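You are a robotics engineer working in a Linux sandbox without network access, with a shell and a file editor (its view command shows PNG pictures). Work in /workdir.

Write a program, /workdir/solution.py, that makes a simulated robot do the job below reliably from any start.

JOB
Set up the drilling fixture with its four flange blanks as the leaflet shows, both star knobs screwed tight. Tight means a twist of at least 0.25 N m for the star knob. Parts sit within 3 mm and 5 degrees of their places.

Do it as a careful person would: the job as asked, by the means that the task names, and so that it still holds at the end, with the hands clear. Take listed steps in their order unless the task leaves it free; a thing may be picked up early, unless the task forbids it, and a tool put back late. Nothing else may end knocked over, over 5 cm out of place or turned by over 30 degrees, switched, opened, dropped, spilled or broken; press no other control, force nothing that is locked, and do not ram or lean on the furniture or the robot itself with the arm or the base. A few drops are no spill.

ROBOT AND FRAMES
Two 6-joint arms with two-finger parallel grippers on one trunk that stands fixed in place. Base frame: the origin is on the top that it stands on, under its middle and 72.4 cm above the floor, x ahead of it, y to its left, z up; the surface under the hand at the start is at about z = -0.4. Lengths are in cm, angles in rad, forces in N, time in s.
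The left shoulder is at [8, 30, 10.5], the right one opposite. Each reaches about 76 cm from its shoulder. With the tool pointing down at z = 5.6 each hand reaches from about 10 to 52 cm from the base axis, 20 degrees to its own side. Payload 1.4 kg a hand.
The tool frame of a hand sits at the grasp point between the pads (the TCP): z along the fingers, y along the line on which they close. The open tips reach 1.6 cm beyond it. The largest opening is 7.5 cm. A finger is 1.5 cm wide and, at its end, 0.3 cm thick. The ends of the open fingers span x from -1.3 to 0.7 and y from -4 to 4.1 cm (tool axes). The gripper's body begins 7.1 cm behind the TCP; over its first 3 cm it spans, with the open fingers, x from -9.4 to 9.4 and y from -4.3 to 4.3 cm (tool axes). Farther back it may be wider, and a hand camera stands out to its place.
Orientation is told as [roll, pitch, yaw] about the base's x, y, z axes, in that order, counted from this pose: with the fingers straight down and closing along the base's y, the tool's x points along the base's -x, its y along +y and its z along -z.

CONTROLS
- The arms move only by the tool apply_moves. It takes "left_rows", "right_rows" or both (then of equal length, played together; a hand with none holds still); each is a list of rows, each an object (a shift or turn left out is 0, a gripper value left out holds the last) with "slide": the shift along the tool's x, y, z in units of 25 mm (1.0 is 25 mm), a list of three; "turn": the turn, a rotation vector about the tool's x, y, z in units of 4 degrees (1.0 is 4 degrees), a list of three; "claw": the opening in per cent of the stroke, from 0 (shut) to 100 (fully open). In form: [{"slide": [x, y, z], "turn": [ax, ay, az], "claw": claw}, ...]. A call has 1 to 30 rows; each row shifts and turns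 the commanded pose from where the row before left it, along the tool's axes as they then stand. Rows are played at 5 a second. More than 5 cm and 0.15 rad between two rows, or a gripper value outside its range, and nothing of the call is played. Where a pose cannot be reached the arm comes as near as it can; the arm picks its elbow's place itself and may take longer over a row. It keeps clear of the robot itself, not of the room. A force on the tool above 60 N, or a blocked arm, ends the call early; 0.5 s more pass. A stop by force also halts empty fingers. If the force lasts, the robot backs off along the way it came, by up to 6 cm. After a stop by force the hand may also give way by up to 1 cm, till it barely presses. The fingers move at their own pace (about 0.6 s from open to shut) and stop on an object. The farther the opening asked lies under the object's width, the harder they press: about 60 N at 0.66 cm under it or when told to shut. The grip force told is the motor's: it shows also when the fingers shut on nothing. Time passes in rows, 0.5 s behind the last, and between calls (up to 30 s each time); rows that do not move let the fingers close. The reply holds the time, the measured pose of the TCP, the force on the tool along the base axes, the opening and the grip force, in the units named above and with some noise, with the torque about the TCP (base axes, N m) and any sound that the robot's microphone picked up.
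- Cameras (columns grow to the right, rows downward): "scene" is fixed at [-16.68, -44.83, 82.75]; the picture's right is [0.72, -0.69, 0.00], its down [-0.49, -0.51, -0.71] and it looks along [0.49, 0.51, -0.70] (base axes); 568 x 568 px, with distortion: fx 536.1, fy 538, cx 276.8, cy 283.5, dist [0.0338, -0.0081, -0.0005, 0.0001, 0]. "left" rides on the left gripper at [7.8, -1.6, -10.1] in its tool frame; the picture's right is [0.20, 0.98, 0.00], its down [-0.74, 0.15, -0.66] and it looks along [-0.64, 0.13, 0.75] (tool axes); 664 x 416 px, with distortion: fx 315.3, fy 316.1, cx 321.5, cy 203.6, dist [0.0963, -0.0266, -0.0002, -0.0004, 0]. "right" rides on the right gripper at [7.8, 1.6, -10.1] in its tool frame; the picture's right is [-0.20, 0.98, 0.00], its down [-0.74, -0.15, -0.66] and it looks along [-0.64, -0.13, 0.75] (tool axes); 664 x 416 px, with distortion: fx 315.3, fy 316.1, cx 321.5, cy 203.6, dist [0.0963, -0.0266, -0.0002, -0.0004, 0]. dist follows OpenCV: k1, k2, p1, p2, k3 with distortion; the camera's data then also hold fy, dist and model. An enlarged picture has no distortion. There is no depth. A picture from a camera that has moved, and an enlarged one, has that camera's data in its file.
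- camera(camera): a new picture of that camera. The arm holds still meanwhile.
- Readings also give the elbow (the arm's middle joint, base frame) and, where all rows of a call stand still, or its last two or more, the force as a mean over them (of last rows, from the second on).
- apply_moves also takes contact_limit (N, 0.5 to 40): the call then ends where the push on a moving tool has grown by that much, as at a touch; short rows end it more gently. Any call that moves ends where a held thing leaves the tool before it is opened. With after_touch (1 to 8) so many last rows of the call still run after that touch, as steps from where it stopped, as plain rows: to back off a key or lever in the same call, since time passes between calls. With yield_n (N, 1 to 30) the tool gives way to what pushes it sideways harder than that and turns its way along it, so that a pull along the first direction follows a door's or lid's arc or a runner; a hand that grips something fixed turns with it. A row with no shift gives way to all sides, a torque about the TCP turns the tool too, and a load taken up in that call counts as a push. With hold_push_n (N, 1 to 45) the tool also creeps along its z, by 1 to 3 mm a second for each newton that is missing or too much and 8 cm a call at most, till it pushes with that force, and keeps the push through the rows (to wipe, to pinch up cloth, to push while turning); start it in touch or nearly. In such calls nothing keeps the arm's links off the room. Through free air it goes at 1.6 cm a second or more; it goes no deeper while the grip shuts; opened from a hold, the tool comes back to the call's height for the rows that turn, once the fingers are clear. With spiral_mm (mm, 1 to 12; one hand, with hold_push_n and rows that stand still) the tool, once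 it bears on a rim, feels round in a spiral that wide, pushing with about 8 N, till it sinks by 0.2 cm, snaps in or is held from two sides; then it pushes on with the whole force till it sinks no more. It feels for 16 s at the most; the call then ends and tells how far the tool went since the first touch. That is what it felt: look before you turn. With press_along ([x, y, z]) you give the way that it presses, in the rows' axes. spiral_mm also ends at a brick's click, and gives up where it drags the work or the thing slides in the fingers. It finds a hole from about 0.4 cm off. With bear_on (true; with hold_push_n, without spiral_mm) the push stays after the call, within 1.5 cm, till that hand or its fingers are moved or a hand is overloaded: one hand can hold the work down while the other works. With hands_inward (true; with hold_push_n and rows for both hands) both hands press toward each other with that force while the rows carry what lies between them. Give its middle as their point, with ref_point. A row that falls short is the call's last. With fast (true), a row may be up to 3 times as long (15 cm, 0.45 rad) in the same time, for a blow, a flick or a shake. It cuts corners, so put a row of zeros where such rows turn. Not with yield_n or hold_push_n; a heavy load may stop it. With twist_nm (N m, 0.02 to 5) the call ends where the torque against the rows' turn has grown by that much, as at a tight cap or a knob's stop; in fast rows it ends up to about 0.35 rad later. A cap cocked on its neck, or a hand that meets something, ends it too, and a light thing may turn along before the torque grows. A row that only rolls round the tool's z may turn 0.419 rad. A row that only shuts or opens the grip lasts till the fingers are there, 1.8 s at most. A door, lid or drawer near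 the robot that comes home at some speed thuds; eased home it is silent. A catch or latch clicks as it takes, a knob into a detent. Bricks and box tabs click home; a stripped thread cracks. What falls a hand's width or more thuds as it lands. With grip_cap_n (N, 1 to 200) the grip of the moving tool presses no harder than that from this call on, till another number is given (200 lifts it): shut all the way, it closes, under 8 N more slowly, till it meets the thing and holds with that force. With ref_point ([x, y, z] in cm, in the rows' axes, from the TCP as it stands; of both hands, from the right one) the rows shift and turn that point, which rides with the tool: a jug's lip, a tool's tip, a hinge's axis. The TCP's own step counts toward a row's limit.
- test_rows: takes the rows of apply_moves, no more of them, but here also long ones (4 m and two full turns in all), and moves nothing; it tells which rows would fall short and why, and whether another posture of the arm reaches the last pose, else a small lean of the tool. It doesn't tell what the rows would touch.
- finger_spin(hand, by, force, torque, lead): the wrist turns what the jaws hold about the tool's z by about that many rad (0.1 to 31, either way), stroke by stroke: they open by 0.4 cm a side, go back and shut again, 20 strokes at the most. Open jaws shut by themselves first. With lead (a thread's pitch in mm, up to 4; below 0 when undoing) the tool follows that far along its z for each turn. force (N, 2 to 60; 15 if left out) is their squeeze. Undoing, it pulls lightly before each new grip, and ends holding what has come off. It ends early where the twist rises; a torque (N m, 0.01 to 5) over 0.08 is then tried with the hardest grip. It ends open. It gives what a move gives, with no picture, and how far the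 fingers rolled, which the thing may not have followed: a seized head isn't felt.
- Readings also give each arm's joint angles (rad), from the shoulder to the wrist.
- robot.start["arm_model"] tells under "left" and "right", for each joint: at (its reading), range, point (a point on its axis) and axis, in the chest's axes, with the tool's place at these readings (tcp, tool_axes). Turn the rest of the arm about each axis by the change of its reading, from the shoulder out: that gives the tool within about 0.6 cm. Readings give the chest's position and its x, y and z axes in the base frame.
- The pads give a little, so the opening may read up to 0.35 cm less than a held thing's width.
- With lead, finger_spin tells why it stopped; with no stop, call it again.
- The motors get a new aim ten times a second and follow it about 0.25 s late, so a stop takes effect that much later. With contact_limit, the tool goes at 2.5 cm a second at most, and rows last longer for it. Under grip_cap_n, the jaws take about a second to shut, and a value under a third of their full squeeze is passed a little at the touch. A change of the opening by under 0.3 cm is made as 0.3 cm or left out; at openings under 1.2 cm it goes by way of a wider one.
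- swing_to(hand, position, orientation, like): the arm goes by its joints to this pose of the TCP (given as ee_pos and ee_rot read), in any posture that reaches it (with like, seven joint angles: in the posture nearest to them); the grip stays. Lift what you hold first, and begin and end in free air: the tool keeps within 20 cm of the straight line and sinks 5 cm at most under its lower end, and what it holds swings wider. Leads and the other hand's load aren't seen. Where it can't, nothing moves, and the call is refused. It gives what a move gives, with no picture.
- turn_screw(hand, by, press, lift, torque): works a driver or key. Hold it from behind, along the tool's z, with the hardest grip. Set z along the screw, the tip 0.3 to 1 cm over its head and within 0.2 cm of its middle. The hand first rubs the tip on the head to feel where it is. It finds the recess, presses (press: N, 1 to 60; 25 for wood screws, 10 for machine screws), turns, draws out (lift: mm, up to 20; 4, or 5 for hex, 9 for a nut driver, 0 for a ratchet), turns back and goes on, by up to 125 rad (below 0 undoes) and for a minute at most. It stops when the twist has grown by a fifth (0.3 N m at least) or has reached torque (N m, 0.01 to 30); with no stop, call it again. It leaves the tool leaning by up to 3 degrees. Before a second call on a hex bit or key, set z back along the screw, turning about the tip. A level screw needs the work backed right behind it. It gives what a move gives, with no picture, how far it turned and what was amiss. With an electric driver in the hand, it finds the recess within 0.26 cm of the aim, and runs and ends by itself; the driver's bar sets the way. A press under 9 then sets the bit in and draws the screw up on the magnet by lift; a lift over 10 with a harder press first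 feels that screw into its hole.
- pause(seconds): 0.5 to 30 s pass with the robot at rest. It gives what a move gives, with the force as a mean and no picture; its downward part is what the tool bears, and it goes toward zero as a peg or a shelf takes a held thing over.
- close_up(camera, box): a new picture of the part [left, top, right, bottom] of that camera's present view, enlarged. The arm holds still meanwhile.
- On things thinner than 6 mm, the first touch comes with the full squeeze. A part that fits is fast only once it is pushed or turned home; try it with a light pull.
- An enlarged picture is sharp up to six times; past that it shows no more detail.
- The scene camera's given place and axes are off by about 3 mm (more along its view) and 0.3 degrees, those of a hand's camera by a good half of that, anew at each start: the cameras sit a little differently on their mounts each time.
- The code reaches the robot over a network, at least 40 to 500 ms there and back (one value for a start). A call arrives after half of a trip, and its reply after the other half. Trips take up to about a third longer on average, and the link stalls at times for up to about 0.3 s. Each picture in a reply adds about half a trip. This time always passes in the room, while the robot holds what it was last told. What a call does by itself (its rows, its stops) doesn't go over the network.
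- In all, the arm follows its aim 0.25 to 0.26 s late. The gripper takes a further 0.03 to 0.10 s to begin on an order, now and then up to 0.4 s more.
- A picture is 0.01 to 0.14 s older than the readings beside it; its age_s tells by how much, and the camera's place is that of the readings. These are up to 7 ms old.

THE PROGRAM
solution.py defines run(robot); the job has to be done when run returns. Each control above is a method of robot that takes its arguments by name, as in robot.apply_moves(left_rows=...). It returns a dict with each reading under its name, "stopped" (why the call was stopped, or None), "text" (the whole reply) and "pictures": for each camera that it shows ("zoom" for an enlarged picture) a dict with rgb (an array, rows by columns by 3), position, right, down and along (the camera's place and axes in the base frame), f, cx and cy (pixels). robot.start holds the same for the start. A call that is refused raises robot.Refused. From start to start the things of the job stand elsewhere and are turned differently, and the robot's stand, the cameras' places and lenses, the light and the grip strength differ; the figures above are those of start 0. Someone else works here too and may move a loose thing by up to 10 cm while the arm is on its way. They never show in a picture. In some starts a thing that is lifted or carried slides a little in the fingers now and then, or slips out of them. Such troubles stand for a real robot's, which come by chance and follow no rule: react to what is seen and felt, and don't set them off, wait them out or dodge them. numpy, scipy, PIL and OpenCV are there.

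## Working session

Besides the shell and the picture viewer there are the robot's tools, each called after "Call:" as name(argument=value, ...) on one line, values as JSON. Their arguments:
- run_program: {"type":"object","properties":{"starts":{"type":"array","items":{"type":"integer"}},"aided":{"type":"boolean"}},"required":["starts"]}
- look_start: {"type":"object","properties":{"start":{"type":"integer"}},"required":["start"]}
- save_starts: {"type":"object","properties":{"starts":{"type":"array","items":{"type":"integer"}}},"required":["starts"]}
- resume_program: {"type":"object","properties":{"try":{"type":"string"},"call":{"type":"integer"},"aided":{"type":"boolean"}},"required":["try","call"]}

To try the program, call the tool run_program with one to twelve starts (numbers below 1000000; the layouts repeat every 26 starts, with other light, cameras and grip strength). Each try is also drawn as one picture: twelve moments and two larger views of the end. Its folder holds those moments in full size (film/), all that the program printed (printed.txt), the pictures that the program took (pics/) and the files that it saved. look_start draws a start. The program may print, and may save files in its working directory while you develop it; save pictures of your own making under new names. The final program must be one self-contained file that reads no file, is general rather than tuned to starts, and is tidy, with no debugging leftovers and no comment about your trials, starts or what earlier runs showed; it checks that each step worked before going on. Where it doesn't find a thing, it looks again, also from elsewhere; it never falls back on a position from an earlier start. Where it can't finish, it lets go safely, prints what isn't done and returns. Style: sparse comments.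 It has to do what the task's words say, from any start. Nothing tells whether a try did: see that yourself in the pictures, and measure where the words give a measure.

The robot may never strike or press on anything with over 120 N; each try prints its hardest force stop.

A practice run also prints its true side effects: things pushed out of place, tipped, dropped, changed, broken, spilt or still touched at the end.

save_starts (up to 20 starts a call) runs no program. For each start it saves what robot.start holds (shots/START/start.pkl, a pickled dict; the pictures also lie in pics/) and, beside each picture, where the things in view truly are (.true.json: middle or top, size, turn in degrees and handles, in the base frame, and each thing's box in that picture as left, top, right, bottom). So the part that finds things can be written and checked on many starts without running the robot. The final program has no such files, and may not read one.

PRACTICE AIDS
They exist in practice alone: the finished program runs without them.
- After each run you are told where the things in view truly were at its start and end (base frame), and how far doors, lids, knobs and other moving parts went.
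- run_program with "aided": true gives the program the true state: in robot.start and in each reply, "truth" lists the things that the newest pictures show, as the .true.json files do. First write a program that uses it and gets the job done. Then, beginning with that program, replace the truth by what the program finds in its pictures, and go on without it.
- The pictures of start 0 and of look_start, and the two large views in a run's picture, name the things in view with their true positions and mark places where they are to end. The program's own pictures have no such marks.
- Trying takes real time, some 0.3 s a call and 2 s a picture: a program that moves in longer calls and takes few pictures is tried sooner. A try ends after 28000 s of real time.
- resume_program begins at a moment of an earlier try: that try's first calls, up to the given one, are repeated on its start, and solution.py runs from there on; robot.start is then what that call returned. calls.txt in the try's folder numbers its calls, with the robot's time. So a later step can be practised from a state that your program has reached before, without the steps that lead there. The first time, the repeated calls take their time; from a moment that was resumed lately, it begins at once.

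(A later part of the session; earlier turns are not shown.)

```bash
cd /workdir && cat src/30_shapes.py src/40_view.py src/50_room.py src/55_calib.py
```

```text
# ---------------------------------------------------------------- shapes

def steps(length, spacing, least=1):
    n = max(least, int(round(length / spacing)))
    return (np.arange(n) + 0.5) / n


def circle(radius, z, spacing, at=(0, 0)):
    a = 2 * PI * steps(2 * PI * radius, spacing, 16)
    out = np.c_[np.cos(a), np.sin(a), 0 * a]
    return out * radius + [*at, z], np.cross(EZ, out)


class Turned:
    """A body of revolution. The profile holds (radius, height) and, at a sharp rim, a third value."""
    CELL = 0.02

    def __init__(self, profile, at=(0, 0)):
        self.at = np.array([*at, 0.0])
        self.profile = np.array([p[:2] for p in profile], float)
        self.rims = [p[:2] for p in profile if len(p) > 2]
        self.corner = np.array([-0.2, self.profile[:, 1].min() - 0.2])
        outline = np.where([[True, False]] & (self.profile == 0), -0.2, self.profile)
        cells = np.round((outline - self.corner) / self.CELL).astype(np.int32)
        grid = cv2.fillPoly(np.zeros(cells.max(0)[::-1] + 4, np.uint8), [cells], 1)
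        self.grid = cv2.erode(grid, np.ones((5, 5), np.uint8)) > 0

    def inside(self, p):
        r = np.hypot(p[..., 0] - self.at[0], p[..., 1] - self.at[1])
        i = np.clip((p[..., 2] - self.corner[1]) / self.CELL + 0.5, 0, self.grid.shape[0] - 1).astype(int)
        j = np.clip((r - self.corner[0]) / self.CELL + 0.5, 0, self.grid.shape[1] - 1).astype(int)
        return self.grid[i, j]

    def edges(self, eye, spacing):
        found = [circle(r, z, spacing, self.at[:2]) for r, z in self.rims]
        eye = eye - self.at
        d = np.diff(self.profile, axis=0)
        way = np.r_[0, np.cumsum(norm(d, axis=1))]
        s = steps(way[-1], spacing) * way[-1]
        r, z = np.interp(s, way, self.profile[:, 0]), np.interp(s, way, self.profile[:, 1])
        dr, dz = d[np.searchsorted(way, s) - 1].T
        cosine = (r + dr / np.maximum(dz, 1e-6) * (eye[2] - z)) / max(np.hypot(*eye[:2]), 1e-6)
        limb = (dz > 1e-3) & (abs(cosine) < 0.97)
        for side in (-1, 1):
            a = np.arctan2(eye[1], eye[0]) + side * np.arccos(cosine[limb])
            out = np.c_[np.cos(a), np.sin(a)]
            found.append((np.c_[out * r[limb, None], z[limb]] + self.at, unit(np.c_[out * dr[limb, None], dz[limb]])))
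        return found

    def corners(self):
        return np.vstack([circle(r, z, 9, self.at[:2])[0] for r, z in self.profile])

    def blocks(self):
        return [column(max(a[0], b[0]), a[1], b[1]) for a, b in zip(self.profile, self.profile[1:]) if b[1] > a[1] + 0.2]


class Sphere:
    def __init__(self, radius, z):
        self.radius, self.centre = radius, z * EZ

    def inside(self, p):
        return norm(p - self.centre, axis=-1) < self.radius - 0.04

    def edges(self, eye, spacing):
        sine = self.radius / norm(eye - self.centre)
        R = turn_onto(EZ, unit(eye - self.centre))
        p, d = circle(self.radius * np.sqrt(1 - sine ** 2), self.radius * sine, spacing)
        return [(p @ R.T + self.centre, d @ R.T)]

    def corners(self):
        return np.vstack([circle(self.radius * np.cos(a), self.centre[2] + self.radius * np.sin(a), 9)[0]
                          for a in np.linspace(-PI / 2, PI / 2, 7)])

    def blocks(self):
        return [column(self.radius, self.centre[2] - self.radius, self.centre[2] + self.radius)]


class Prism:
    """An outline drawn up from one height to another, with round holes (x, y, radius) through it."""
    CELL = 0.04

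    def __init__(self, outline, low, high, holes=()):
        self.outline, self.low, self.high, self.holes = np.array(outline, float), low, high, holes
        self.corner = self.outline.min(0) - 0.2
        cells = np.round((self.outline - self.corner) / self.CELL).astype(np.int32)
        grid = cv2.fillPoly(np.zeros(cells.max(0)[::-1] + 4, np.uint8), [cells], 1)
        self.grid = cv2.erode(grid, np.ones((3, 3), np.uint8)) > 0
        self.known = {}

    def inside(self, p):
        cell = np.clip((p[..., :2] - self.corner) / self.CELL + 0.5, 0, np.array(self.grid.shape[::-1]) - 1).astype(int)
        return self.grid[cell[..., 1], cell[..., 0]] & (p[..., 2] > self.low + 0.03) & (p[..., 2] < self.high - 0.03)

    def edges(self, eye, spacing):
        if spacing not in self.known:
            loop = np.vstack([self.outline, self.outline[:1]])
            d = np.diff(loop, axis=0)
            way = np.r_[0, np.cumsum(norm(d, axis=1))]
            s = steps(way[-1], spacing) * way[-1]
            xy = np.c_[np.interp(s, way, loop[:, 0]), np.interp(s, way, loop[:, 1])]
            along = unit(np.c_[d[np.searchsorted(way, s) - 1], 0 * s])
            self.known[spacing] = [edge for z in (self.low, self.high) for edge in
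                                   [(np.c_[xy, z + 0 * s], along)] +
                                   [circle(r, z, spacing / 2, (x, y)) for x, y, r in self.holes]]
        return self.known[spacing]

    def corners(self):
        return np.array([[*p, z] for p in self.outline for z in (self.low, self.high)])

    def blocks(self):
        if len(self.outline) > 4:
            return [column(norm(self.outline, axis=1).max(), self.low, self.high)]
        return [slab(*np.ptp(self.outline, axis=0), self.low, self.high, self.outline.mean(0))]


class Ridges:
    """Lines that show from every side."""

    def __init__(self, lines, spacing):
        pairs = [(np.array(a), np.array(b)) for line in lines for a, b in zip(line, line[1:])]
        shares = [steps(norm(b - a), spacing, 3)[:, None] for a, b in pairs]
        self.points = np.vstack([a + s * (b - a) for (a, b), s in zip(pairs, shares)])
        self.along = np.vstack([unit(b - a) + 0 * s for (a, b), s in zip(pairs, shares)])

    def edges(self, eye):
        return self.points, self.along


class Solid:
    def __init__(self, *pieces, spacing=0.2):
        self.pieces, self.spacing = pieces, spacing
        corners = np.vstack([piece.corners() for piece in pieces])
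        self.hull = corners[ConvexHull(corners).vertices]
        self.middle = (corners.min(0) + corners.max(0)) / 2
        self.reach = norm(corners - self.middle, axis=1).max()
        self.blocks = [block for piece in pieces for block in piece.blocks()]

    def inside(self, p):
        return np.any([piece.inside(p) for piece in self.pieces], axis=0)

    def hides(self, points, eye):
        """Which points cannot be seen from the eye; both are given in the solid's own frame."""
        ray = unit(eye - points)
        nearest = ((self.middle - points) * ray).sum(1)
        half = np.sqrt(np.maximum(self.reach ** 2 - norm(self.middle - points, axis=1) ** 2 + nearest ** 2, 0))
        hidden = (half > 0) & (nearest + half > 0.1)
        near = np.maximum(nearest - half, 0.08)[hidden, None]
        s = near + ((nearest + half)[hidden, None] - near) * np.linspace(0, 1, int(24 + 5 * self.reach)) ** 1.4
        hidden[hidden] = self.inside(points[hidden, None] + s[..., None] * ray[hidden, None]).any(1)
        return hidden

    def edges(self, eye):
        """Points on the edges that show from the eye, and the edges' directions."""
        found = [edge for piece in self.pieces for edge in piece.edges(eye, self.spacing)]
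        points, along = np.vstack([e[0] for e in found]), np.vstack([e[1] for e in found])
        shown = ~self.hides(points, eye)
        return points[shown], along[shown]


def rectangle(length, width):
    return np.array([[-1, -1], [1, -1], [1, 1], [-1, 1]]) * [length / 2, width / 2]


# ---------------------------------------------------------------- pictures

OPPONENT = np.array([[1 / 3, 1 / 3, 1 / 3], [1, -1, 0], [0.5, 0.5, -1]])


def camera_pose(picture):
    u, _, vt = np.linalg.svd(np.array([picture['right'], picture['down'], picture['along']], float).T)
    return frame(picture['position'], u @ vt)


def sample(image, uv):
    flat = np.asarray(uv, np.float32).reshape(-1, 2)
    rows = np.zeros((len(flat) // 1024 + 1, 1024, 2), np.float32)
    rows.reshape(-1, 2)[:len(flat)] = flat
    values = cv2.remap(image, rows, None, cv2.INTER_LINEAR).reshape((-1,) + image.shape[2:])
    return values[:len(flat)].reshape(np.shape(uv)[:-1] + image.shape[2:])


class View:
    """A picture without distortion. 'free' marks the pixels that the robot does not cover."""

    def __init__(self, rgb, f, centre, pose, free=None):
        self.rgb, self.f, self.centre, self.pose = rgb, f, np.array(centre, float), pose
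        self.free = np.ones(rgb.shape[:2], np.uint8) if free is None else free
        self.free[:2] = self.free[-2:] = self.free[:, :2] = self.free[:, -2:] = 0
        self._slopes = None

    def pixels(self, local):
        return self.centre + self.f * local[..., :2] / np.maximum(local[..., 2:], 0.5)

    def project(self, points):
        return self.pixels(apply(inverse(self.pose), points))

    def rays(self, uv):
        flat = (np.asarray(uv, float) - self.centre) / self.f
        return np.concatenate([flat, np.ones(flat.shape[:-1] + (1,))], -1) @ self.pose[:3, :3].T

    def on_level(self, uv, z):
        rays = self.rays(uv)
        return self.pose[:3, 3] + rays * (z - self.pose[2, 3]) / np.minimum(rays[..., 2:], -1e-3)

    def shows(self, uv):
        cell = np.clip(np.round(uv), 0, np.array(self.free.shape[::-1]) - 1).astype(int)
        return self.free[cell[..., 1], cell[..., 0]] > 0

    def hide(self, points):
        """Marks what the points span in the picture as covered."""
        local = apply(inverse(self.pose), points)
        if local[:, 2].min() > 0.5:
            corners = np.clip(np.round(self.pixels(local)), -9000, 9000).astype(np.int32)
            cv2.fillConvexPoly(self.free, cv2.convexHull(corners), 0)

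    def matrix(self):
        return np.array([[self.f, 0, self.centre[0]], [0, self.f, self.centre[1]], [0, 0, 1]])

    def facing(self, point, radius, scale):
        """The part round a point as an upright camera aimed at it would see it, at scale pixels a cm."""
        sight = point - self.pose[:3, 3]
        right = unit(np.cross(sight, EZ) + 1e-9 * EX)
        R = np.array([right, np.cross(unit(sight), right), unit(sight)]).T
        half, f = int(radius * scale), scale * norm(sight)
        warp = self.matrix() @ self.pose[:3, :3].T @ R @ np.linalg.inv([[f, 0, half], [0, f, half], [0, 0, 1]])
        over = int(np.clip(self.f / f + 0.7, 1, 4))
        shrink = np.array([[1, 0, (1 - over) / 2], [0, 1, (1 - over) / 2], [0, 0, over]])
        size = 2 * half + 1
        rgb = cv2.warpPerspective(self.rgb, warp @ shrink, (size * over,) * 2,
                                  flags=cv2.WARP_INVERSE_MAP | cv2.INTER_CUBIC, borderMode=cv2.BORDER_REPLICATE)
        free = cv2.warpPerspective(self.free, warp, (size, size), flags=cv2.WARP_INVERSE_MAP | cv2.INTER_NEAREST)
        rgb = cv2.resize(rgb, (size, size), interpolation=cv2.INTER_AREA)
        return View(rgb, f, (half, half), frame(self.pose[:3, 3], R), free)

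    def tones(self, blur):
        """Lightness, redness and yellowness on a logarithmic scale."""
        return cv2.transform(np.log(cv2.GaussianBlur(self.rgb.astype(np.float32), (0, 0), blur) + 12), OPPONENT)

    def slopes(self):
        """Squared edge strength as a vector at twice the edge normal's angle, in units of the grain."""
        if self._slopes is None:
            tones = cv2.transform(self.rgb.astype(np.float32), OPPONENT)
            light = 32 * (cv2.blur(cv2.blur(tones[..., 0], (21, 21)), (21, 21))[..., None] + 25)
            tones = cv2.GaussianBlur(tones, (0, 0), 0.9) - 0.6 * cv2.GaussianBlur(tones, (0, 0), 3)
            gx, gy = cv2.Scharr(tones, -1, 1, 0) / light, cv2.Scharr(tones, -1, 0, 1) / light
            doubled = np.dstack([(gx * gx - gy * gy).sum(2), 2 * (gx * gy).sum(2)])
            strength = norm(doubled, axis=2)[self.free > 0]
            grain = np.percentile(strength, 35) if len(strength) else 0
            self._slopes = (doubled * self.free[..., None] / (10 * grain + 0.008 ** 2)).astype(np.float32)
        return self._slopes

    def edge_field(self, blur):
        """Like slopes, but with all clear edges equally strong and spread by blur pixels."""
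        strength = norm(self.slopes(), axis=2)
        field = self.slopes() / (cv2.dilate(strength, np.ones((5, 5), np.uint8)) * 0.5 + strength * 0.5 + 1)[..., None]
        return cv2.GaussianBlur(field, (0, 0), blur) * np.float32(np.hypot(1, blur))


def blank_view(picture):
    return View(picture['rgb'], picture['f'], (picture['cx'], picture['cy']), camera_pose(picture))


def outline(view, solid, pose, others=()):
    """The edges of a solid that the view shows: their points, pixels and normals."""
    eye = view.pose[:3, 3]
    points, along = solid.edges(apply(inverse(pose), eye))
    world = apply(pose, points)
    uv = view.project(world)
    tangent = view.project(apply(pose, points + 0.01 * along)) - uv
    shown = view.shows(uv) & (apply(inverse(view.pose), world)[:, 2] > 3)
    for other, at in others:
        shown[shown] = ~other.hides(apply(inverse(at), world[shown]), apply(inverse(at), eye))
    return points[shown], uv[shown], unit(tangent[shown, ::-1] * [1, -1])


def doubled(normals):
    return np.stack([normals[..., 0] ** 2 - normals[..., 1] ** 2, 2 * normals[..., 0] * normals[..., 1]], -1)


def edges_across(view, uv, normals, span):
    """Along each normal: the offsets of the edges that cross it, and their clearness from 0 to 1."""
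    offsets = np.arange(-int(span) - 1, int(span) + 2)
    power = (sample(view.slopes(), uv[:, None] + offsets[:, None] * normals[:, None]) * doubled(normals)[:, None]).sum(2)
    height = np.sqrt(np.maximum(power, 0))
    before, at, after = height[:, :-2], height[:, 1:-1], height[:, 2:]
    peak = (at > before) & (at >= after)
    fine = 0.5 * (after - before) / np.maximum(2 * at - before - after, 1e-6)
    rival = ndimage.maximum_filter1d(at, 9, axis=1)
    return offsets[1:-1] + fine * peak, peak * at ** 2 / (at ** 2 + 1 + 0.08 * rival ** 2) * 1.08


class Fit:
    """'score' is the share of the edges that are there, 'weakest' the same for the worst direction."""

    def __init__(self, x, spread, weights, normals):
        self.x, self.spread, self.count = x, spread, len(weights)
        self.score = weights.sum() / max(self.count, 8)
        shares = (normals @ circle(1, 0, 9)[0][:8, :2].T) ** 2
        self.weakest = (weights @ shares / (shares.sum(0) + 3)).min()


def fit_edges(scene, sigma, span, start=None, last_width=1.0):
    """Finds the values x that lay the edges of scene(x) on those in its pictures.

    scene(x) lists (view, camera pose, solid, its pose, what may hide it); sigma holds the
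    expected size of each value, span the expected error in pixels.
    """
    sigma = np.asarray(sigma, float)
    x = np.zeros(len(sigma)) if start is None else np.array(start, float)
    prior = np.diag(sigma ** -2.0)
    widths = [last_width] * 2
    while widths[0] < span:
        widths.insert(0, widths[0] * 1.7)
    for width in widths:
        varied = [scene(x + 1e-4 * e) for e in np.eye(len(x))]
        rows = []
        for k, (view, camera, solid, pose, others) in enumerate(scene(x)):
            back = view.pose @ inverse(camera)
            points, uv, normals = outline(view, solid, back @ pose, [(s, back @ at) for s, at in others])
            moved = [view.pixels(apply(inverse(v[k][1]) @ v[k][3], points)) - uv for v in varied]
            rows.append(((np.array(moved) * normals).sum(2).T / 1e-4, normals,
                         *edges_across(view, uv, normals, 2.5 * width + 1)))
        J, normals, offsets, clear = (np.vstack(column) for column in zip(*rows))
        if len(J) < 8:
            return Fit(x, np.diag(sigma ** 2), np.zeros(len(J)), normals)
        step, each = np.zeros(len(x)), np.arange(len(J))
        for _ in range(4):
            weights = clear * np.exp(-0.5 * ((offsets - (J @ step)[:, None]) / width) ** 2)
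            best = weights.argmax(1)
            weight = weights[each, best]
            weighted = J.T * weight / (1.5 * width) ** 2
            information = weighted @ J + prior
            step = np.linalg.solve(information, weighted @ offsets[each, best] - prior @ x)
        x = x + step
    return Fit(x, np.linalg.inv(information), weight, normals)


# ---------------------------------------------------------------- the room

class Trouble(Exception):
    """A step did not work."""


class Thing:
    def __init__(self, kind, pose, solid=None):
        self.kind, self.pose, self.solid = kind, pose, solid or SOLIDS[kind]

    def centre(self):
        return apply(self.pose, self.solid.middle)

    def blocks(self):
        return [block.moved(self.pose) for block in self.solid.blocks]


def fixture(plate):
    return [Thing('plate', plate, PLATE)] + [Thing('stud', plate @ frame([*at, 0]), STUD) for at in STUDS]


def staged(view, camera, things, covers=()):
    """The things as fit_edges takes them."""
    return [(view, camera, thing.solid, thing.pose, [(t.solid, t.pose) for t in [*things, *covers] if t is not thing])
            for thing in things]


class Room:
    def __init__(self):
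        self.level, self.origin, self.plate = -0.4, np.zeros(3), None
        self.furniture, self.loose, self.fitted = [], [], []
        self.unknown_height = 6.5

    def things(self):
        return self.furniture + self.loose + self.fitted

    def near(self, thing):
        """The fixed things that may hide some of this one."""
        return [other for other in self.furniture + self.fitted if other.kind != 'leaflet' and other is not thing and
                norm(other.centre() - thing.centre()) < other.solid.reach + 9]

    def is_open(self, points):
        """Which points lie where a part may be: within reach, off the robot and not behind the leaflet."""
        reach = np.hypot(points[:, 0] - 6, abs(points[:, 1]) - 30)
        good = (reach < 74) & (reach > 4.5) & (norm(points[:, :2], axis=1) > 5.5)
        good &= (abs(apply(inverse(self.plate), points)[:, :2]) < [64, 46]).all(1)
        for thing in self.furniture:
            if thing.kind == 'leaflet':
                local = apply(inverse(thing.pose), points)
                good &= (local[:, 2] > -0.5) | (abs(local[:, 0]) > 21 - local[:, 2] / 2)
        return good

    def bare(self, view):
        """A copy of the view without the leaflet, the lugs and what stands on the plate."""
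        view = View(view.rgb, view.f, view.centre, view.pose, view.free.copy())
        for thing in self.furniture + self.fitted:
            if thing.kind not in ('plate', 'board'):
                view.hide(apply(thing.pose, thing.solid.hull + 0.15 * np.sign(thing.solid.hull - thing.solid.middle)))
        for side in (-1, 1):
            view.hide(apply(self.plate, LUG * [side, 1, 1]))
        return view

    def blocks(self, without=()):
        fixed = [slab(400, 400, self.level - 50, self.level + self.unknown_height)] + [block.moved(frame(self.origin)) for block in STAND]
        return fixed + [block for thing in self.things() if thing not in without for block in thing.blocks()]


# ---------------------------------------------------------------- arms

class Calibration:
    """Learns where a hand truly is from where its camera is seen to be.

    The values are a shift of the base, a shift and turn of the camera on its mount and,
    for each joint, an offset, a yield to weight and a play that follows weight or motion.
    """
    SIGMA = np.r_[[1.2, 0.8, 0.7], [0.15] * 3, [0.003] * 3,
                  np.array([1, 1, 2, 3, 3, 3, 0.01, 0.1, 0.3, 0.4, 0.4, 0.1,
                            0.01, 0.1, 0.1, 0.2, 0.3, 0.3, 0.1, 0.05, 0.05, 0.1, 0.3, 0.6]) * DEG]
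    SCATTER = np.diag([0.06] * 3 + [0.003] * 3) ** 2

    def __init__(self, kinematics, mount):
        self.nominal, self.given_mount = kinematics, mount
        self.kinematics, self.mount = copy.copy(kinematics), mount
        self.values, self.expected = np.zeros(33), np.zeros(33)
        self.prior = np.diag(self.SIGMA ** -2.0)
        self.information = self.prior
        self.sightings = []

    def causes(self, q, heading):
        torques = self.nominal.weight_torques(q)
        return np.array([np.ones(6), torques, np.tanh(torques / 0.05), heading])

    def error(self, causes):
        return (causes * self.values[9:].reshape(4, 6)).sum(0)

    def predict(self, q, causes):
        """The camera's pose, and how it changes with the values."""
        q = q + self.error(causes)
        camera = self.kinematics.tool(q) @ self.mount
        into = np.kron(np.eye(2), camera[:3, :3].T)
        by_joint = into @ self.kinematics.jacobian(q, camera[:3, 3])
        return camera, np.hstack([into[:, :3], np.eye(6)] + [by_joint * cause for cause in causes])

    def add_mount(self, fit):
        self.prior[3:9, 3:9] = np.linalg.inv(fit.spread)
        self.expected[3:9] = fit.x
        self.update()

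    def add(self, q, heading, camera, spread):
        self.sightings.append((q, self.causes(q, heading), camera, np.linalg.inv(spread + self.SCATTER)))
        for _ in range(3 if len(self.sightings) < 4 else 1):
            self.update()

    def update(self):
        self.information, pull = self.prior.copy(), self.prior @ (self.expected - self.values)
        for q, causes, seen, weight in self.sightings:
            camera, J = self.predict(q, causes)
            self.information += J.T @ weight @ J
            pull += J.T @ weight @ difference(camera, seen)
        self.values = self.values + np.linalg.solve(self.information, pull)
        self.kinematics.base = self.nominal.base + self.values[:3]
        self.mount = nudged(self.given_mount, self.values[3:9])

    def doubt(self, q):
        """How far the camera may be off along and about its axes."""
        J = self.predict(q, self.causes(q, np.zeros(6)))[1]
        return J @ np.linalg.solve(self.information, J.T) + self.SCATTER
```

```bash
cd /workdir && cat src/65_find.py src/70_spot.py src/75_survey.py; cat exp/state.py exp/dbg.py exp/e7.py
```

```text
# ---------------------------------------------------------------- finding the furniture

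def turned_onto(view, things):
    """The camera's pose, turned so that the edges of the things fall on those in the picture."""
    wide = View(np.zeros((1200, 1200, 1), np.uint8), view.f, (600, 600), view.pose)
    found = [(pose, outline(wide, solid, pose, others)) for _, _, solid, pose, others in staged(wide, view.pose, things)]
    points = np.vstack([apply(inverse(view.pose) @ pose, edges[0]) for pose, edges in found]).astype(np.float32)
    normals = doubled(np.vstack([edges[2] for _, edges in found])).astype(np.float32)
    field, best = view.edge_field(3), []
    for roll in np.arange(-9, 9.1, 1.5):
        turns = Rotation.from_rotvec(np.array(list(itertools.product(*[np.arange(-9, 9.1, 0.9)] * 2, [roll]))) * DEG)
        scores = (sample(field, view.pixels(points @ turns.as_matrix())) * normals).sum((1, 2))
        best.append((scores.max(), turns[int(scores.argmax())].as_matrix()))
    return view.pose @ frame(R=max(best, key=lambda pair: pair[0])[1])


def sweep(view, solid, origin, xs, ys, turns, keep=10):
    """The poses, out of a grid round the origin, in which the solid matches the picture best."""
    field, found = view.edge_field(1.6), []
    bands = np.array_split(ys, int(np.ptp(ys) / 25) + 1)
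    for R, band in itertools.product(turns, bands):
        spots = apply(origin, [(x, y, 0) for x in xs for y in band])
        pose = frame(spots.mean(0), origin[:3, :3] @ R)
        points, along = solid.edges(apply(inverse(pose), view.pose[:3, 3]))
        points, along = (v[::len(points) // 70 + 1] @ pose[:3, :3].T for v in (points, along))
        tangents = view.project(pose[:3, 3] + points + 0.01 * along) - view.project(pose[:3, 3] + points)
        uv = view.pixels(np.float32(apply(inverse(view.pose), spots))[:, None] + np.float32(points @ view.pose[:3, :3]))
        scores = -sample(field, uv).reshape(len(spots), -1) @ doubled(unit(tangents)).ravel()
        scores /= view.shows(uv).sum(1) + 0.4 * len(points)
        found.append((scores.max(), frame(spots[scores.argmax()], pose[:3, :3])))
    return [pose for _, pose in sorted(found, key=lambda pair: -pair[0])[:keep]]


def slid(pose, x):
    """The pose shifted by the first three values and turned about the vertical by the fourth."""
    return frame(pose[:3, 3] + x[:3], about(2, x[3]) @ pose[:3, :3])


def settle_on_table(views, make, pose, height_doubt, span=4):
    fit = fit_edges(lambda x: [item for view in views for item in staged(view, view.pose, make(slid(pose, x)))],
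                    [1, 1, height_doubt, 0.06], span)
    return fit, slid(pose, fit.x)


def find_plate(rig, whole):
    guesses = sweep(whole, PLATE, frame([0, 0, rig.room.level + PLATE_HEIGHT]), np.arange(20, 52, 0.7), np.arange(-44, 44, 0.7),
                    about(2, np.arange(-180, 0, 4) * DEG))
    tried = [settle_on_table([whole], fixture, pose, 0.6) for pose in guesses]
    for _, pose in sorted(tried, key=lambda pair: -pair[0].score * pair[0].count / (pair[0].count + 100))[:3]:
        fit, pose = settle_on_table([rig.overlook(pose[:3, 3], 17)], fixture, pose, 1.0, 6)
        if fit.score > 0.5 and fit.count > 120:
            return pose
    return None


def find_leaflet(room, views):
    origin = room.plate @ frame([0, 0, -PLATE_HEIGHT])
    guesses = sweep(views[0], LEAFLET, origin, np.arange(-22, 22, 0.8), np.arange(13, 36, 0.7),
                    about(2, np.arange(-30, 31, 2.5) * DEG) @ about(0, 60 * DEG))
    tried = [settle_on_table(views, lambda at: [Thing('leaflet', at, LEAFLET)], pose, 0.1) for pose in guesses]
    fit, pose = max(tried, key=lambda pair: pair[0].score * pair[0].count / (pair[0].count + 60))
    return Thing('leaflet', pose, LEAFLET)


def find_board(room, view, solid, side):
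    origin = room.plate @ frame([28 * side, 7, -PLATE_HEIGHT])
    guesses = sweep(view.facing(origin[:3, 3], 26, 6), solid, origin, np.arange(-9, 9, 0.6), np.arange(-12, 12, 0.6),
                    about(2, np.arange(-45, 46, 5) * DEG), 4)
    tried = [settle_on_table([view], lambda at: [Thing('board', at, solid)], pose, 0.1, 7) for pose in guesses]
    fit, pose = max(tried, key=lambda pair: pair[0].weakest * pair[0].count / (pair[0].count + 40))
    return fit.weakest * fit.count / (fit.count + 20), Thing('board', pose, solid)


# ---------------------------------------------------------------- finding the parts

RESTING_TILTS = {'pin': (0, 25, 51, 90, 128), 'ball': (0, 96), 'puck': (0, 90, 180), 'spring': (0, 90),
                 'flange': (0, 25, 90, 132, 180), 'washer': (0, 30, 90), 'knob': (0, 48, 90, 180),
                 'clamp': (0, 39, 90)}


DIRECTIONS = 12


def coarse_scale(kind):
    return 5 if kind == 'clamp' else 9


@functools.lru_cache(None)
def templates(kind, elevation, distance):
    """A part's edges in all its resting poses, seen from the south: column, row and direction of each point."""
    solid, turns, cells, sizes = SOLIDS[kind], [], [], []
    R = about(0, -PI / 2 - elevation * DEG)
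    view = View(np.zeros((201, 201, 1), np.uint8), coarse_scale(kind) * distance, (100, 100), frame(-distance * R[:, 2], R))
    for tilt in RESTING_TILTS[kind]:
        headings = range(0, 360, {'clamp': 6, 'ball': 8, 'pin': 10}.get(kind, 15))
        if tilt in (0, 180):
            headings = {'clamp': range(0, 180, 6), 'knob': range(0, 45, 9)}.get(kind, [0])
        for heading in headings:
            turn = about(2, heading * DEG) @ about(0, tilt * DEG)
            _, uv, across = outline(view, solid, frame(-turn @ solid.middle, turn))
            direction = np.round(np.arctan2(across[:, 1], across[:, 0]) / PI * DIRECTIONS) % DIRECTIONS
            turns.append(turn)
            cells.append(np.c_[np.round(uv - 100), direction][np.linspace(0, len(uv) - 1, 64).astype(int)])
            sizes.append(len(uv) * solid.spacing)
    return np.array(turns), np.array(cells, np.int32), np.array(sizes)


def edge_layers(crop):
    """At half the crop's size: how clearly an edge of each direction passes each pixel."""
    strength = norm(crop.slopes(), axis=2)
    clear = strength / (1 + 0.5 * strength + 0.5 * cv2.dilate(strength, np.ones((3, 3), np.uint8)))
    a = 2 * PI * np.arange(DIRECTIONS) / DIRECTIONS
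    layers = np.maximum(crop.slopes() @ np.float32([np.cos(a), np.sin(a)]) / (strength[..., None] + 1e-6), 0) ** 2
    layers = cv2.dilate(layers * clear[..., None], np.ones((3, 3), np.uint8))
    layers = cv2.GaussianBlur(layers, (0, 0), 1.3)[::2, ::2]
    return layers - 0.5 * cv2.GaussianBlur(layers, (0, 0), 4)


def guesses(crop, layers, kind, reach):
    """The resting poses of a part that match the middle of the crop best, with their merits."""
    scale = coarse_scale(kind)
    sight, distance = crop.pose[:3, 2], crop.f / scale / 2
    turns, cells, sizes = templates(kind, 7 * round(np.arcsin(-sight[2]) / DEG / 7), 18 if distance < 30 else 70)
    way = np.arange(-int(reach * scale), int(reach * scale) + 1)
    spots = np.array([(u, v) for u in way for v in way[u % 2::2]]) + crop.centre.astype(int) // 2
    stride = np.array([DIRECTIONS, DIRECTIONS * layers.shape[1], 1], np.int32)
    scores = np.array([layers.take((spots @ stride[:2])[:, None] + c @ stride, mode='clip').mean(1) for c in cells])
    merits = (scores.max(1) - 0.12 + 0.04 * (turns[:, 2, 2] > 0.99)) * sizes ** 0.5
    bearing = about(2, np.arctan2(crop.pose[1, 0], crop.pose[0, 0]))
    found = []
    for k in np.argsort(-merits)[:16]:
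        R = bearing @ turns[k]
        if scores[k].max() > 0.2 and all(angle_between(R[:, 2], pose[:3, 2]) > 0.4 for _, _, pose in found):
            middle = crop.pose[:3, 3] + distance * crop.rays(2 * spots[scores[k].argmax()])
            found.append((merits[k], kind, frame(middle - R @ SOLIDS[kind].middle, R)))
    return found[:5 if kind == 'pin' else 3]


def grounded(room, solid, pose, eye):
    """The poses along the line of sight in which the solid rests on the table, a board or the plate."""
    middle = apply(pose, solid.middle)
    ray = (middle - eye) / (middle - eye)[2]
    lowest = apply(pose, solid.hull)[:, 2].min()
    tops = [thing.blocks()[0] for thing in room.furniture if thing.kind in ('plate', 'board')]

    def depth(top, level):
        return top.distance(np.r_[(middle + ray * (level - lowest))[:2], top.pose[2, 3]])

    levels = [top.pose[2, 3] + top.half[2] for top in tops]
    levels = [level for top, level in zip(tops, levels) if depth(top, level) < -0.2]
    if not levels or all(depth(top, room.level) > 0 for top in tops):
        levels.append(room.level)
    return [shifted(pose, ray * (level - lowest)) for level in levels]


def swayed(solid, pose, x):
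    """The pose shifted, and turned about the solid's middle, along the base's axes."""
    R = rot(x[3:6]) @ pose[:3, :3]
    return frame(apply(pose, solid.middle) + x[:3] - R @ solid.middle, R)


def colours(view, thing):
    """Lower quartile, median and upper quartile of the thing's tones; lightness counts from its surroundings."""
    middle = apply(inverse(view.pose), thing.centre())
    way = np.linspace(-1.4, 1.4, 27) * thing.solid.reach
    uv = view.pixels(middle + np.array(list(itertools.product(way, way, [0]))))
    uv = uv[view.shows(uv)]
    back = inverse(thing.pose)
    behind = view.pose[:3, 3] + view.rays(uv) * (middle[2] + 2 * thing.solid.reach)
    own = thing.solid.hides(apply(back, behind), apply(back, view.pose[:3, 3]))
    if own.all() or not own.any():
        return np.zeros((3, 3))
    tones = sample(view.tones(1.0), uv)
    return np.percentile(tones[own] - [np.percentile(tones[~own, 0], 70), 0, 0], [20, 50, 80], axis=0).T


def looks_like(kind, tones):
    light, red, yellow = tones
    grey = -0.25 < yellow[0] < 0.27 and -0.17 < red[0] < 0.24
    return {'pin': grey and light[0] < -0.12, 'puck': yellow[2] > 0.5 and 0.1 < red[2] < 0.7,
            'spring': yellow[0] > 0.6 and red[1] < 0.6, 'knob': red[0] > 0.27 and red[1] > 0.75 * yellow[1],
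            'clamp': yellow[1] < -0.14 and red[0] < -0.05}.get(kind, grey and light[1] > -0.7)


def refit(view, thing, covers, sigma=(0.5, 0.5, 0.3, 0.12, 0.12, 0.2), span=0.3, last_width=None):
    """Fits a part's pose to the picture; 'score' is the share of its edges that are there."""
    solid, pose = thing.solid, thing.pose
    scale = view.f / norm(thing.centre() - view.pose[:3, 3])
    fit = fit_edges(lambda x: staged(view, view.pose, [Thing(thing.kind, swayed(solid, pose, x))], covers),
                    sigma, span * scale, last_width=last_width or max(0.9, 0.045 * scale))
    found = Thing(thing.kind, swayed(solid, pose, fit.x))
    found.score, found.eye = fit.weakest, view.pose[:3, 3]
    found.shown = fit.count / max(len(solid.edges(apply(inverse(found.pose), view.pose[:3, 3]))[0]), 1)
    evidence = fit.weakest - 0.25 + 0.05 * (found.pose[2, 2] > 0.95)
    facing = abs(found.pose[:3, 2] @ unit(found.eye - found.centre()))
    if facing < 0.3 and thing.kind in ('washer', 'clamp') or facing > 0.93 and thing.kind == 'ball':
        evidence *= 0.4
    found.merit = evidence * (fit.count * solid.spacing) ** 0.5
    found.quality = evidence * min(found.shown, 1) ** 2
    return found


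def identify(room, view, point, kinds, reach=1.7):
    """The part that the picture shows near the point, if any."""
    crop = view.facing(point, reach + 3.3, 18)
    layers = edge_layers(crop)
    found = [(*guess, crop) for kind in kinds if kind != 'clamp' for guess in guesses(crop, layers, kind, reach)]
    if 'clamp' in kinds and (len(kinds) == 1 or np.percentile(crop.tones(1.0)[60:-60, 60:-60, 2], 15) < -0.12):
        crop = view.facing(point, 13, 10)
        found += [(*guess, crop) for guess in guesses(crop, edge_layers(crop), 'clamp', 6.5)]
    found = sorted((guess for guess in found if looks_like(guess[1], colours(guess[3], Thing(*guess[1:3])))),
                   key=lambda guess: -guess[0])
    scale = np.clip(view.f / norm(point - view.pose[:3, 3]), 12, 24)
    best = None
    for merit, kind, guess, _ in found[:8]:
        if merit < 0.55 * found[0][0]:
            break
        for pose in grounded(room, SOLIDS[kind], guess, view.pose[:3, 3]):
            near = view.facing(Thing(kind, pose).centre(), 1.4 * SOLIDS[kind].reach, scale)
            thing = refit(near, Thing(kind, pose), room.near(Thing(kind, pose)))
            thing.tones, thing.coarse = colours(near, thing), merit
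            if looks_like(kind, thing.tones) and (best is None or thing.merit > best.merit):
                best = thing
    if best:
        best.quality *= min(1, view.f / norm(point - view.pose[:3, 3]) / 12)
    return best


def notable_points(room, view):
    """Places on the table where edges of many directions meet."""
    scale = view.f / norm(view.on_level(np.array(view.free.shape[::-1]) * [0.5, 0.4], room.level) - view.pose[:3, 3])
    field = view.edge_field(0.7)
    found = np.zeros((0, 3))
    for blur in (0.9 * max(scale, 6), 0.55 * max(scale, 6)):
        variety = cv2.GaussianBlur(norm(field, axis=2), (0, 0), blur) - norm(cv2.GaussianBlur(field, (0, 0), blur), axis=2)
        variety -= np.median(variety[view.free > 0]) if view.free.any() else 0
        peaks = np.argwhere((variety == cv2.dilate(variety, np.ones((5, 5)))) & (variety > 0.8 / max(blur, 9)))
        for peak in peaks[np.argsort(-variety[tuple(peaks.T)])]:
            point = view.on_level(peak[::-1], room.level + 1.5)
            if (norm(found - point, axis=1) > 1.8).all():
                found = np.vstack([found, point])
    sharp = view.f / norm(found - view.pose[:3, 3], axis=1) > 5
    return found[sharp & room.is_open(found)]


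def in_line(view, thing, point, margin):
    """Whether the point lies before or behind the thing."""
    hull = cv2.convexHull(np.float32(view.project(apply(thing.pose, thing.solid.hull))))
    inward = cv2.pointPolygonTest(hull, tuple(view.project(point)), True)
    return inward > -margin * view.f / norm(point - view.pose[:3, 3])


def search(room, view, kinds, known=()):
    """The parts that the picture shows besides the known ones."""
    view, found, kept = room.bare(view), [], []
    for point in notable_points(room, view):
        if not any(in_line(view, thing, point, 0.6) for thing in known):
            thing = identify(room, view, point, kinds)
            if thing and thing.score > 0.38 and thing.shown > 0.3:
                found.append(thing)
    for thing in sorted(found, key=lambda t: -t.merit):
        if not any(in_line(view, other, thing.centre(), 0.1) for other in [*known, *kept]):
            kept.append(thing)
    return kept


# ---------------------------------------------------------------- keeping track of the parts

COUNTS = {'pin': 4, 'ball': 1, 'puck': 1, 'spring': 2, 'flange': 4, 'clamp': 2, 'washer': 2, 'knob': 2}


def crossing(first, second):
    """Where the lines of sight of two sightings pass each other, and how closely."""
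    rays = unit([first.centre() - first.eye, second.centre() - second.eye])
< truncated lines 277-288 >
...g.room, []
        cells = np.array(list(itertools.product(np.arange(-63, 64, 3.0), np.arange(-45, 43, 3.0), [-PLATE_HEIGHT])))
        cells[(abs(cells[:, :2]) < np.divide(PLATE_SIZE, 2)).all(1), 2] = 0
        cells = cells[self.room.is_open(apply(self.room.plate, cells))]
        self.cells = apply(self.room.plate, cells)
        self.likely = np.exp(-(cells[:, 0] / 50) ** 4 - (cells[:, 1] / 33) ** 4) + 0.02
        self.unseen = self.likely.copy()

    def wanted(self, kind):
        taken = self.room.fitted + [arm.held for arm in self.rig.arms if arm.held]
        return COUNTS[kind] - sum(thing.kind == kind for thing in taken)

    def missing(self):
        return [kind for kind in COUNTS if
                sum(thing.kind == kind and thing.weight > self.SURE for thing in self.room.loose) < self.wanted(kind)]

    def choose(self):
        self.room.loose = chosen = []
        for thing in sorted(self.sightings, key=lambda t: -t.weight):
            if sum(other.kind == thing.kind for other in chosen) < self.wanted(thing.kind) and not any(
                    block.distance(thing.centre()) < -0.1 or norm(other.centre()[:2] - thing.centre()[:2]) < 1
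                    for other in chosen for block in other.blocks()):
                chosen.append(thing)

    def add(self, thing):
        thing.weight = thing.quality
        for other in self.sightings:
            middle, gap = crossing(thing, other)
            if other.kind == thing.kind and gap < 1.1:
                apart = norm(thing.centre() - other.centre())
                other.weight = other.weight + thing.weight if norm(thing.eye - other.eye) > 3 else max(other.weight, thing.weight)
                if thing.quality > other.quality:
                    other.pose, other.quality, other.eye = thing.pose, thing.quality, thing.eye
                if apart > 1:
                    other.pose = shifted(other.pose, middle - other.centre())
                break
        else:
            self.sightings.append(thing)
        self.choose()

    def forget(self, thing):
        self.sightings = [other for other in self.sightings if other is not thing and (
            other in self.room.loose or norm(other.centre() - thing.centre()) > 3)]
        self.choose()

    def doubt(self, point, radius):
        """Marks the surroundings of a point as not yet seen."""
        self.unseen = np.maximum(self.unseen, 2 / (1 + (norm((self.cells - point)[:, :2], axis=1) / radius) ** 3))

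    def visible(self, view):
        eye = view.pose[:3, 3]
        ring = self.cells[:, None] + np.array([(1.5, 0, 0), (-1.5, 0, 0), (0, 1.5, 0), (0, -1.5, 0), (0, 0, 3)])
        shown = view.shows(view.project(ring)).all(1) & (apply(inverse(view.pose), self.cells)[:, 2] > 8)
        lines = self.cells[:, None] + np.array([1, 2.5, 4])[:, None] * unit(eye - self.cells)[:, None]
        for thing in self.room.furniture:
            if thing.kind in ('plate', 'board'):
                shown &= (thing.blocks()[0].distance(lines + 0.5 * EZ) > 0).all(1) | (
                    thing.blocks()[0].distance(self.cells + 0.5 * EZ) < 0)
        return shown * np.clip(view.f / norm(self.cells - eye, axis=1) / 7 - 0.65, 0, 0.9)

    def note(self, view):
        known = [thing for thing in self.room.loose if thing.weight > self.SETTLED]
        for thing in search(self.room, view, [kind for kind in COUNTS if self.wanted(kind)], known):
            self.add(thing)
        self.unseen *= 1 - self.visible(self.room.bare(view))

    def from_above(self):
        """Searches enlarged scene pictures of what is not yet seen."""
        waiting = self.unseen * self.room.bare(self.rig.overlook()).shows(self.rig.scene.project(self.cells + EZ))
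        while waiting.max() > 0.3 and self.missing():
            uv = self.rig.scene.project(self.cells)
            middle = np.argmax((cdist(uv, uv, 'chebyshev') < 80) @ waiting)
            view = self.rig.overlook(self.cells[middle], 100 / self.rig.scene.f * apply(
                inverse(self.rig.scene.pose), self.cells[middle])[2])
            self.note(view)
            waiting[(abs(uv - uv[middle]) < 80).all(1)] = 0
        for thing in list(self.room.loose):
            if thing.weight < self.SURE:
                self.note(self.rig.overlook(thing.centre(), 2 * thing.solid.reach))

    def from_nearby(self):
        """Takes a hand camera to where it sees most of what is not yet seen."""
        options = []
        for cell in self.rig.random.choice(len(self.cells), 6, p=self.unseen ** 2 / (self.unseen ** 2).sum()):
            for arm in self.rig.arms:
                for q in arm.viewpoints(self.cells[cell], 20, 40, 100)[:6]:
                    options.append((self.unseen @ self.visible(arm.outlook(q)) / (1 + 0.1 * abs(q - arm.q).max()), arm, q))
        for _, arm, q in sorted(options, key=lambda option: -option[0])[:5]:
            with contextlib.suppress(Trouble):
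                self.rig.use(arm)
                arm.travel(q)
                return self.note(arm.look())
        return None

    def complete(self, kinds=tuple(COUNTS), views=20):
        """Looks on until all parts of these kinds are found."""
        for count in range(views):
            if set(kinds) & set(self.missing()):
                if count == views // 2:
                    self.unseen = np.maximum(self.unseen, self.likely)
                    for arm in self.rig.arms:
                        self.rig.use(arm)
                if count in (0, views // 2):
                    self.from_above()
                else:
                    self.from_nearby()
        return not set(kinds) & set(self.missing())


def find_fixture(rig):
    for choice in (0, 2, 5, 7):
        for arm in rig.arms:
            arm.rest = arm.resting_postures()[choice]
            arm.park()
        whole = rig.overlook()
        plate = find_plate(rig, whole)
        if plate is not None:
            return plate, whole
    raise Trouble('the fixture plate is not in sight')


def look_round(rig):
    """Finds the furniture, calibrates both arms on the plate and takes stock of the parts."""
    room = rig.room
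    room.plate, whole = find_fixture(rig)
    room.level = room.plate[2, 3] - PLATE_HEIGHT
    fixed = room.furniture = fixture(room.plate) + [find_leaflet(room, [whole])]
    places = [apply(room.plate, (28 * side, 7, -1)) for _, side in BOARDS]
    boards = [find_board(room, rig.overlook(place, 22), *board) for place, board in zip(places, BOARDS)]
    views = []
    for arm in sorted(rig.arms, key=lambda a: -norm(a.true.base - room.plate[:3, 3])):
        views += arm.calibrate()
        for k, place in enumerate(places):
            for q in arm.viewpoints(place, 30, 45)[:2]:
                if boards[k][0] < 0.5:
                    with contextlib.suppress(Trouble):
                        arm.travel(q)
                        boards[k] = max(boards[k], find_board(room, arm.look(), *BOARDS[k]), key=lambda pair: pair[0])
        arm.park()
    room.origin = np.mean([arm.calibration.values[:3] for arm in rig.arms], axis=0)
    room.furniture = fixed + [board for score, board in boards if score > 0.25]
    survey = Survey(rig)
    survey.from_above()
    for view in views:
        if survey.missing():
            survey.note(view)
    survey.complete()
    room.unknown_height = 0
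    return survey
import pickle, time, os, traceback
KIND={'locating pin':'pin','flange blank':'flange','tooling ball':'ball','brass setting puck':'puck','lift spring':'spring','bridge clamp':'clamp','thick washer':'washer','star knob':'knob'}
def dump_state(rig,survey,full=True):
    room=rig.room;th=lambda t:{k:v for k,v in vars(t).items() if k not in('solid','seat')}
    return dict(start=dict(rig.robot.start) if full else None,level=room.level,origin=room.origin,plate=room.plate,furn=[(t.kind,t.pose,[b[0] for b in BOARDS].index(t.solid) if t.kind=='board' else None) for t in room.furniture],
      fitted=[th(t) for t in room.fitted],sightings=[th(t) for t in survey.sightings],unseen=survey.unseen,
      arms=[dict(cal={k:v for k,v in vars(a.calibration).items() if k not in('nominal','kinematics')},held=a.held and th(a.held),**{k:getattr(a,k) for k in('q','heading','command','lead','bias','rest','parked','opening','tracked','failures')}) for a in rig.arms])
def load_state(robot,S):
    robot.start=S['start'];rig=Rig(robot);room=rig.room
    def th(d):
        t=Thing(d['kind'],d['pose']);vars(t).update(d);return t
    room.level,room.origin,room.plate,room.unknown_height=S['level'],S['origin'],S['plate'],0
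    room.furniture=[Thing(k,p,BOARDS[b][0] if k=='board' else dict(plate=PLATE,stud=STUD,leaflet=LEAFLET)[k]) for k,p,b in S['furn']]
    room.fitted=[th(d) for d in S['fitted']]
    for a,d in zip(rig.arms,S['arms']):
        d=dict(dict(tracked=True),**d);vars(a.calibration).update(d.pop('cal'));a.true.base=a.nominal.base+a.calibration.values[:3];h=d.pop('held');a.held=h and th(h);vars(a).update(d)
    s=Survey(rig);s.sightings=[th(d) for d in S['sightings']];s.unseen=S['unseen'];s.choose()
    return rig,s
import re
class Dbg:
    """Logs calls and overlays while developing."""
    def __init__(s,rig):
        s.rig=rig;s.f=open('log.txt','w',buffering=1);s.n=0;s.time=0;s.k=0;s.truth=[];s.fits=[];os.makedirs('ov',exist_ok=True);np.set_printoptions(precision=3,suppress=True,linewidth=200)
        call=rig.call
        def spy(c,**k):
            r=call(c,**k);s.n+=1;s.time=r.get('time',s.time);s.truth=r.get('truth',s.truth)
            if 'time' in r: s.reply=r
            if r.get('stopped'): s.log('STOP',r['stopped'])
            for l in r.get('text','').split('\n'):
                if c!='close_up' and l and not re.match('time|(left|right)_(ee|con|mean|torq|open|grasp|joint|elb)|chest|stopped|.* joints allow|stops so far',l): s.log('TEXT',l[:200])
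            return r
        rig.call=spy
    def log(s,*a): print(s.n,'%.0fs'%s.time,*[' '.join(str(x).replace('[',' ').replace(']',';').split()) if isinstance(x,np.ndarray) else x for x in a],file=s.f)
    def show(s,view,things,text):
        sc=240/max(view.rgb.shape[:2]) if view.rgb.shape[0]==view.rgb.shape[1] else 1
        im=cv2.resize((255*(view.rgb[...,::-1]/255.)**.7).astype(np.uint8),None,fx=sc,fy=sc,interpolation=cv2.INTER_CUBIC)
        for t,c in things:
            for u in (outline(view,t.solid,t.pose,[(o.solid,o.pose) for o in c])[1]+.5)*sc-.5: cv2.circle(im,tuple(np.round(u*16).astype(int)),10,(0,255,0),-1,cv2.LINE_AA,4)
        t='%d %s'%(s.n,text);cv2.putText(im,t,(2,11),0,.4,(0,0,0),3);cv2.putText(im,t,(2,11),0,.4,(255,255,255),1)
        cv2.imwrite('ov/%04d_%s.jpg'%(s.n,text.split()[0]),im)
    def wrap(s,name,before=None,after=None,owner=None):
        f=getattr(owner,name) if owner else globals()[name]
        def g(*a,**k):
            if before: before(*a,**k)
            r=f(*a,**k)
            if after: after(r,*a,**k)
            return r
        if owner: setattr(owner,name,g)
        else: globals()[name]=g
    def hook(s):
        L=s.log;mm=lambda e:np.r_[e[:3]*10,e[3:]/DEG].round(1)
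        def rf(r,view,thing,covers,*a,**k): r._v=(view,covers);s.all=getattr(s,'all',[])[-40:]+[r]
        s.wrap('refit',after=rf)
        def sh(r,tag):
            v,c=vars(r).pop('_v');s.show(v,[(r,c)],'%s %s %.2f %.1f'%(tag,r.kind,r.score,r.shown));s.fits.append(dict(n=s.n,tag=tag,kind=r.kind,pose=r.pose,png=cv2.imencode('.png',v.rgb)[1],free=cv2.imencode('.png',v.free)[1],f=v.f,c=v.centre,vpose=v.pose))
        def idf(r,room,view,point,kinds,*a):
            if len(kinds)==1 and a:
                if r: L('  spot',r.kind,'%.2f %.2f'%(r.score,r.shown),'moved',(r.centre()-point).round(2),'tilt %.0f'%(angle_between(r.pose[:3,2],EZ)/DEG),'low %.2f'%(apply(r.pose,r.solid.hull)[:,2].min()-room.level));sh(r,'spot')
                else: s.show(view,[],'spot none')
            elif r: vars(r).pop('_v',0)
        s.wrap('identify',after=idf)
        lean=lambda h:np.arctan2(-h[0,2],-h[2,2])/DEG
        def pk(sv,m): s.move=m;L('PICK',m.source.kind,m.arm.name,m.source.centre().round(1),'lean %.0f w %.1f price %.1f'%(lean(m.hold),m.width,m.price),'->',apply(inverse(s.rig.room.plate),m.target.centre()).round(1))
        s.wrap('pick',before=pk)
        def mh0(arm): s.h0=arm.held.pose
        def mh(r,arm): s.last=[f for f in s.all if f.pose is arm.held.pose][0];L('  held %.2f %.2f'%(s.last.score,s.last.shown),'change',mm(np.r_[arm.held.pose[:3,3]-s.h0[:3,3],rotvec(arm.held.pose[:3,:3]@s.h0[:3,:3].T)]),'vs plan',(10*(arm.held.pose[:3,3]-s.move.hold[:3,3])).round(1),'open',arm.opening);sh(s.last,'held')
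        s.wrap('measure_held',mh0,mh)
        s.wrap('settle',after=lambda r,a,p,t:L('  settle',mm(difference(p,a.pose()))),owner=Arm)
        def sp0(a,view,**k): s.p0=a.pose()
        def sp(r,a,view,**k):
            if not s.rig.room.unknown_height:
                L('    plate',r and '%.2f %d'%(r.score,r.count),'corr',mm(difference(s.p0,a.pose()))[:3],*(['off',mm(misfit(a,s.seat,s.seat.depth))] if a.held and getattr(s,'seat',0) else []))
                if not r or k.get('learn',True): s.show(view,[(t,s.rig.room.fitted) for t in fixture(s.rig.room.plate)],'plate')
        s.wrap('sight_plate',sp0,sp,owner=Arm)
        def en(a,seat): s.seat=seat
        s.wrap('engage',en)
        def ls(r,a,by): L('  lowered %.2f'%by,mm(misfit(a,s.seat,s.seat.depth)),'F',s.reply[a.name+'_contact_force'])
        s.wrap('lower_shoulder',after=ls)
        s.moves=[]
        def pl0(a,path,*x,**k): s.m0=dict(n=s.n,arm=a.name,q0=a.q,c0=a.command,cmd=np.array(path),lead=a.lead.copy(),want=vars(s).pop('want',None),held=bool(a.held))
        s.wrap('play',pl0,lambda r,a,*x,**k:s.moves.append(dict(s.m0,q1=a.q)),owner=Arm)
        s.wrap('move',lambda a,path,*x:setattr(s,'want',np.array(path)),owner=Arm)
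        s.sh=sh;s.mm=mm
        s.wrap('push_home',after=lambda r,a,seat:L('  SEATED',seat.kind,mm(misfit(a,seat,0)),'F',s.reply[a.name+'_contact_force']))
        def ins(r,a,seat): L('  DONE %.2f %.2f'%(r.score,r.shown),mm(difference(seat.pose,r.pose)));sh(r,'done')
        s.wrap('inspect',after=ins)
        s.wrap('travel',after=lambda r,a,*x:L('  travel',a.name,'lag',(1000*(a.command-a.q)).round()),owner=Arm)
def run(robot):
    cv2.setNumThreads(1);t0=time.time();n=os.getcwd().split('start')[-1].split('_')[0]
    S=pickle.load(open('/workdir/runs/012_start%s/state.pkl'%n,'rb'));rig,survey=load_state(robot,S);D=Dbg(rig);D.hook();room=rig.room
    D.wrap('next_move',lambda *a:pickle.dump(dump_state(rig,survey,False),open('s%d.pkl'%D.n,'wb')))
    try:
        for kind,ats,z,d in STEPS[:7]:
            seats=[Seat(room.plate,kind,at,z,d) for at in ats];fill(survey,seats)
            if seats: break
    except Exception: print(traceback.format_exc()[-300:])
    pickle.dump(dump_state(rig,survey),open('state.pkl','wb'))
    pickle.dump(D.fits,open('fits.pkl','wb'));pickle.dump(D.moves,open('moves.pkl','wb'));print('real',round(time.time()-t0))
```

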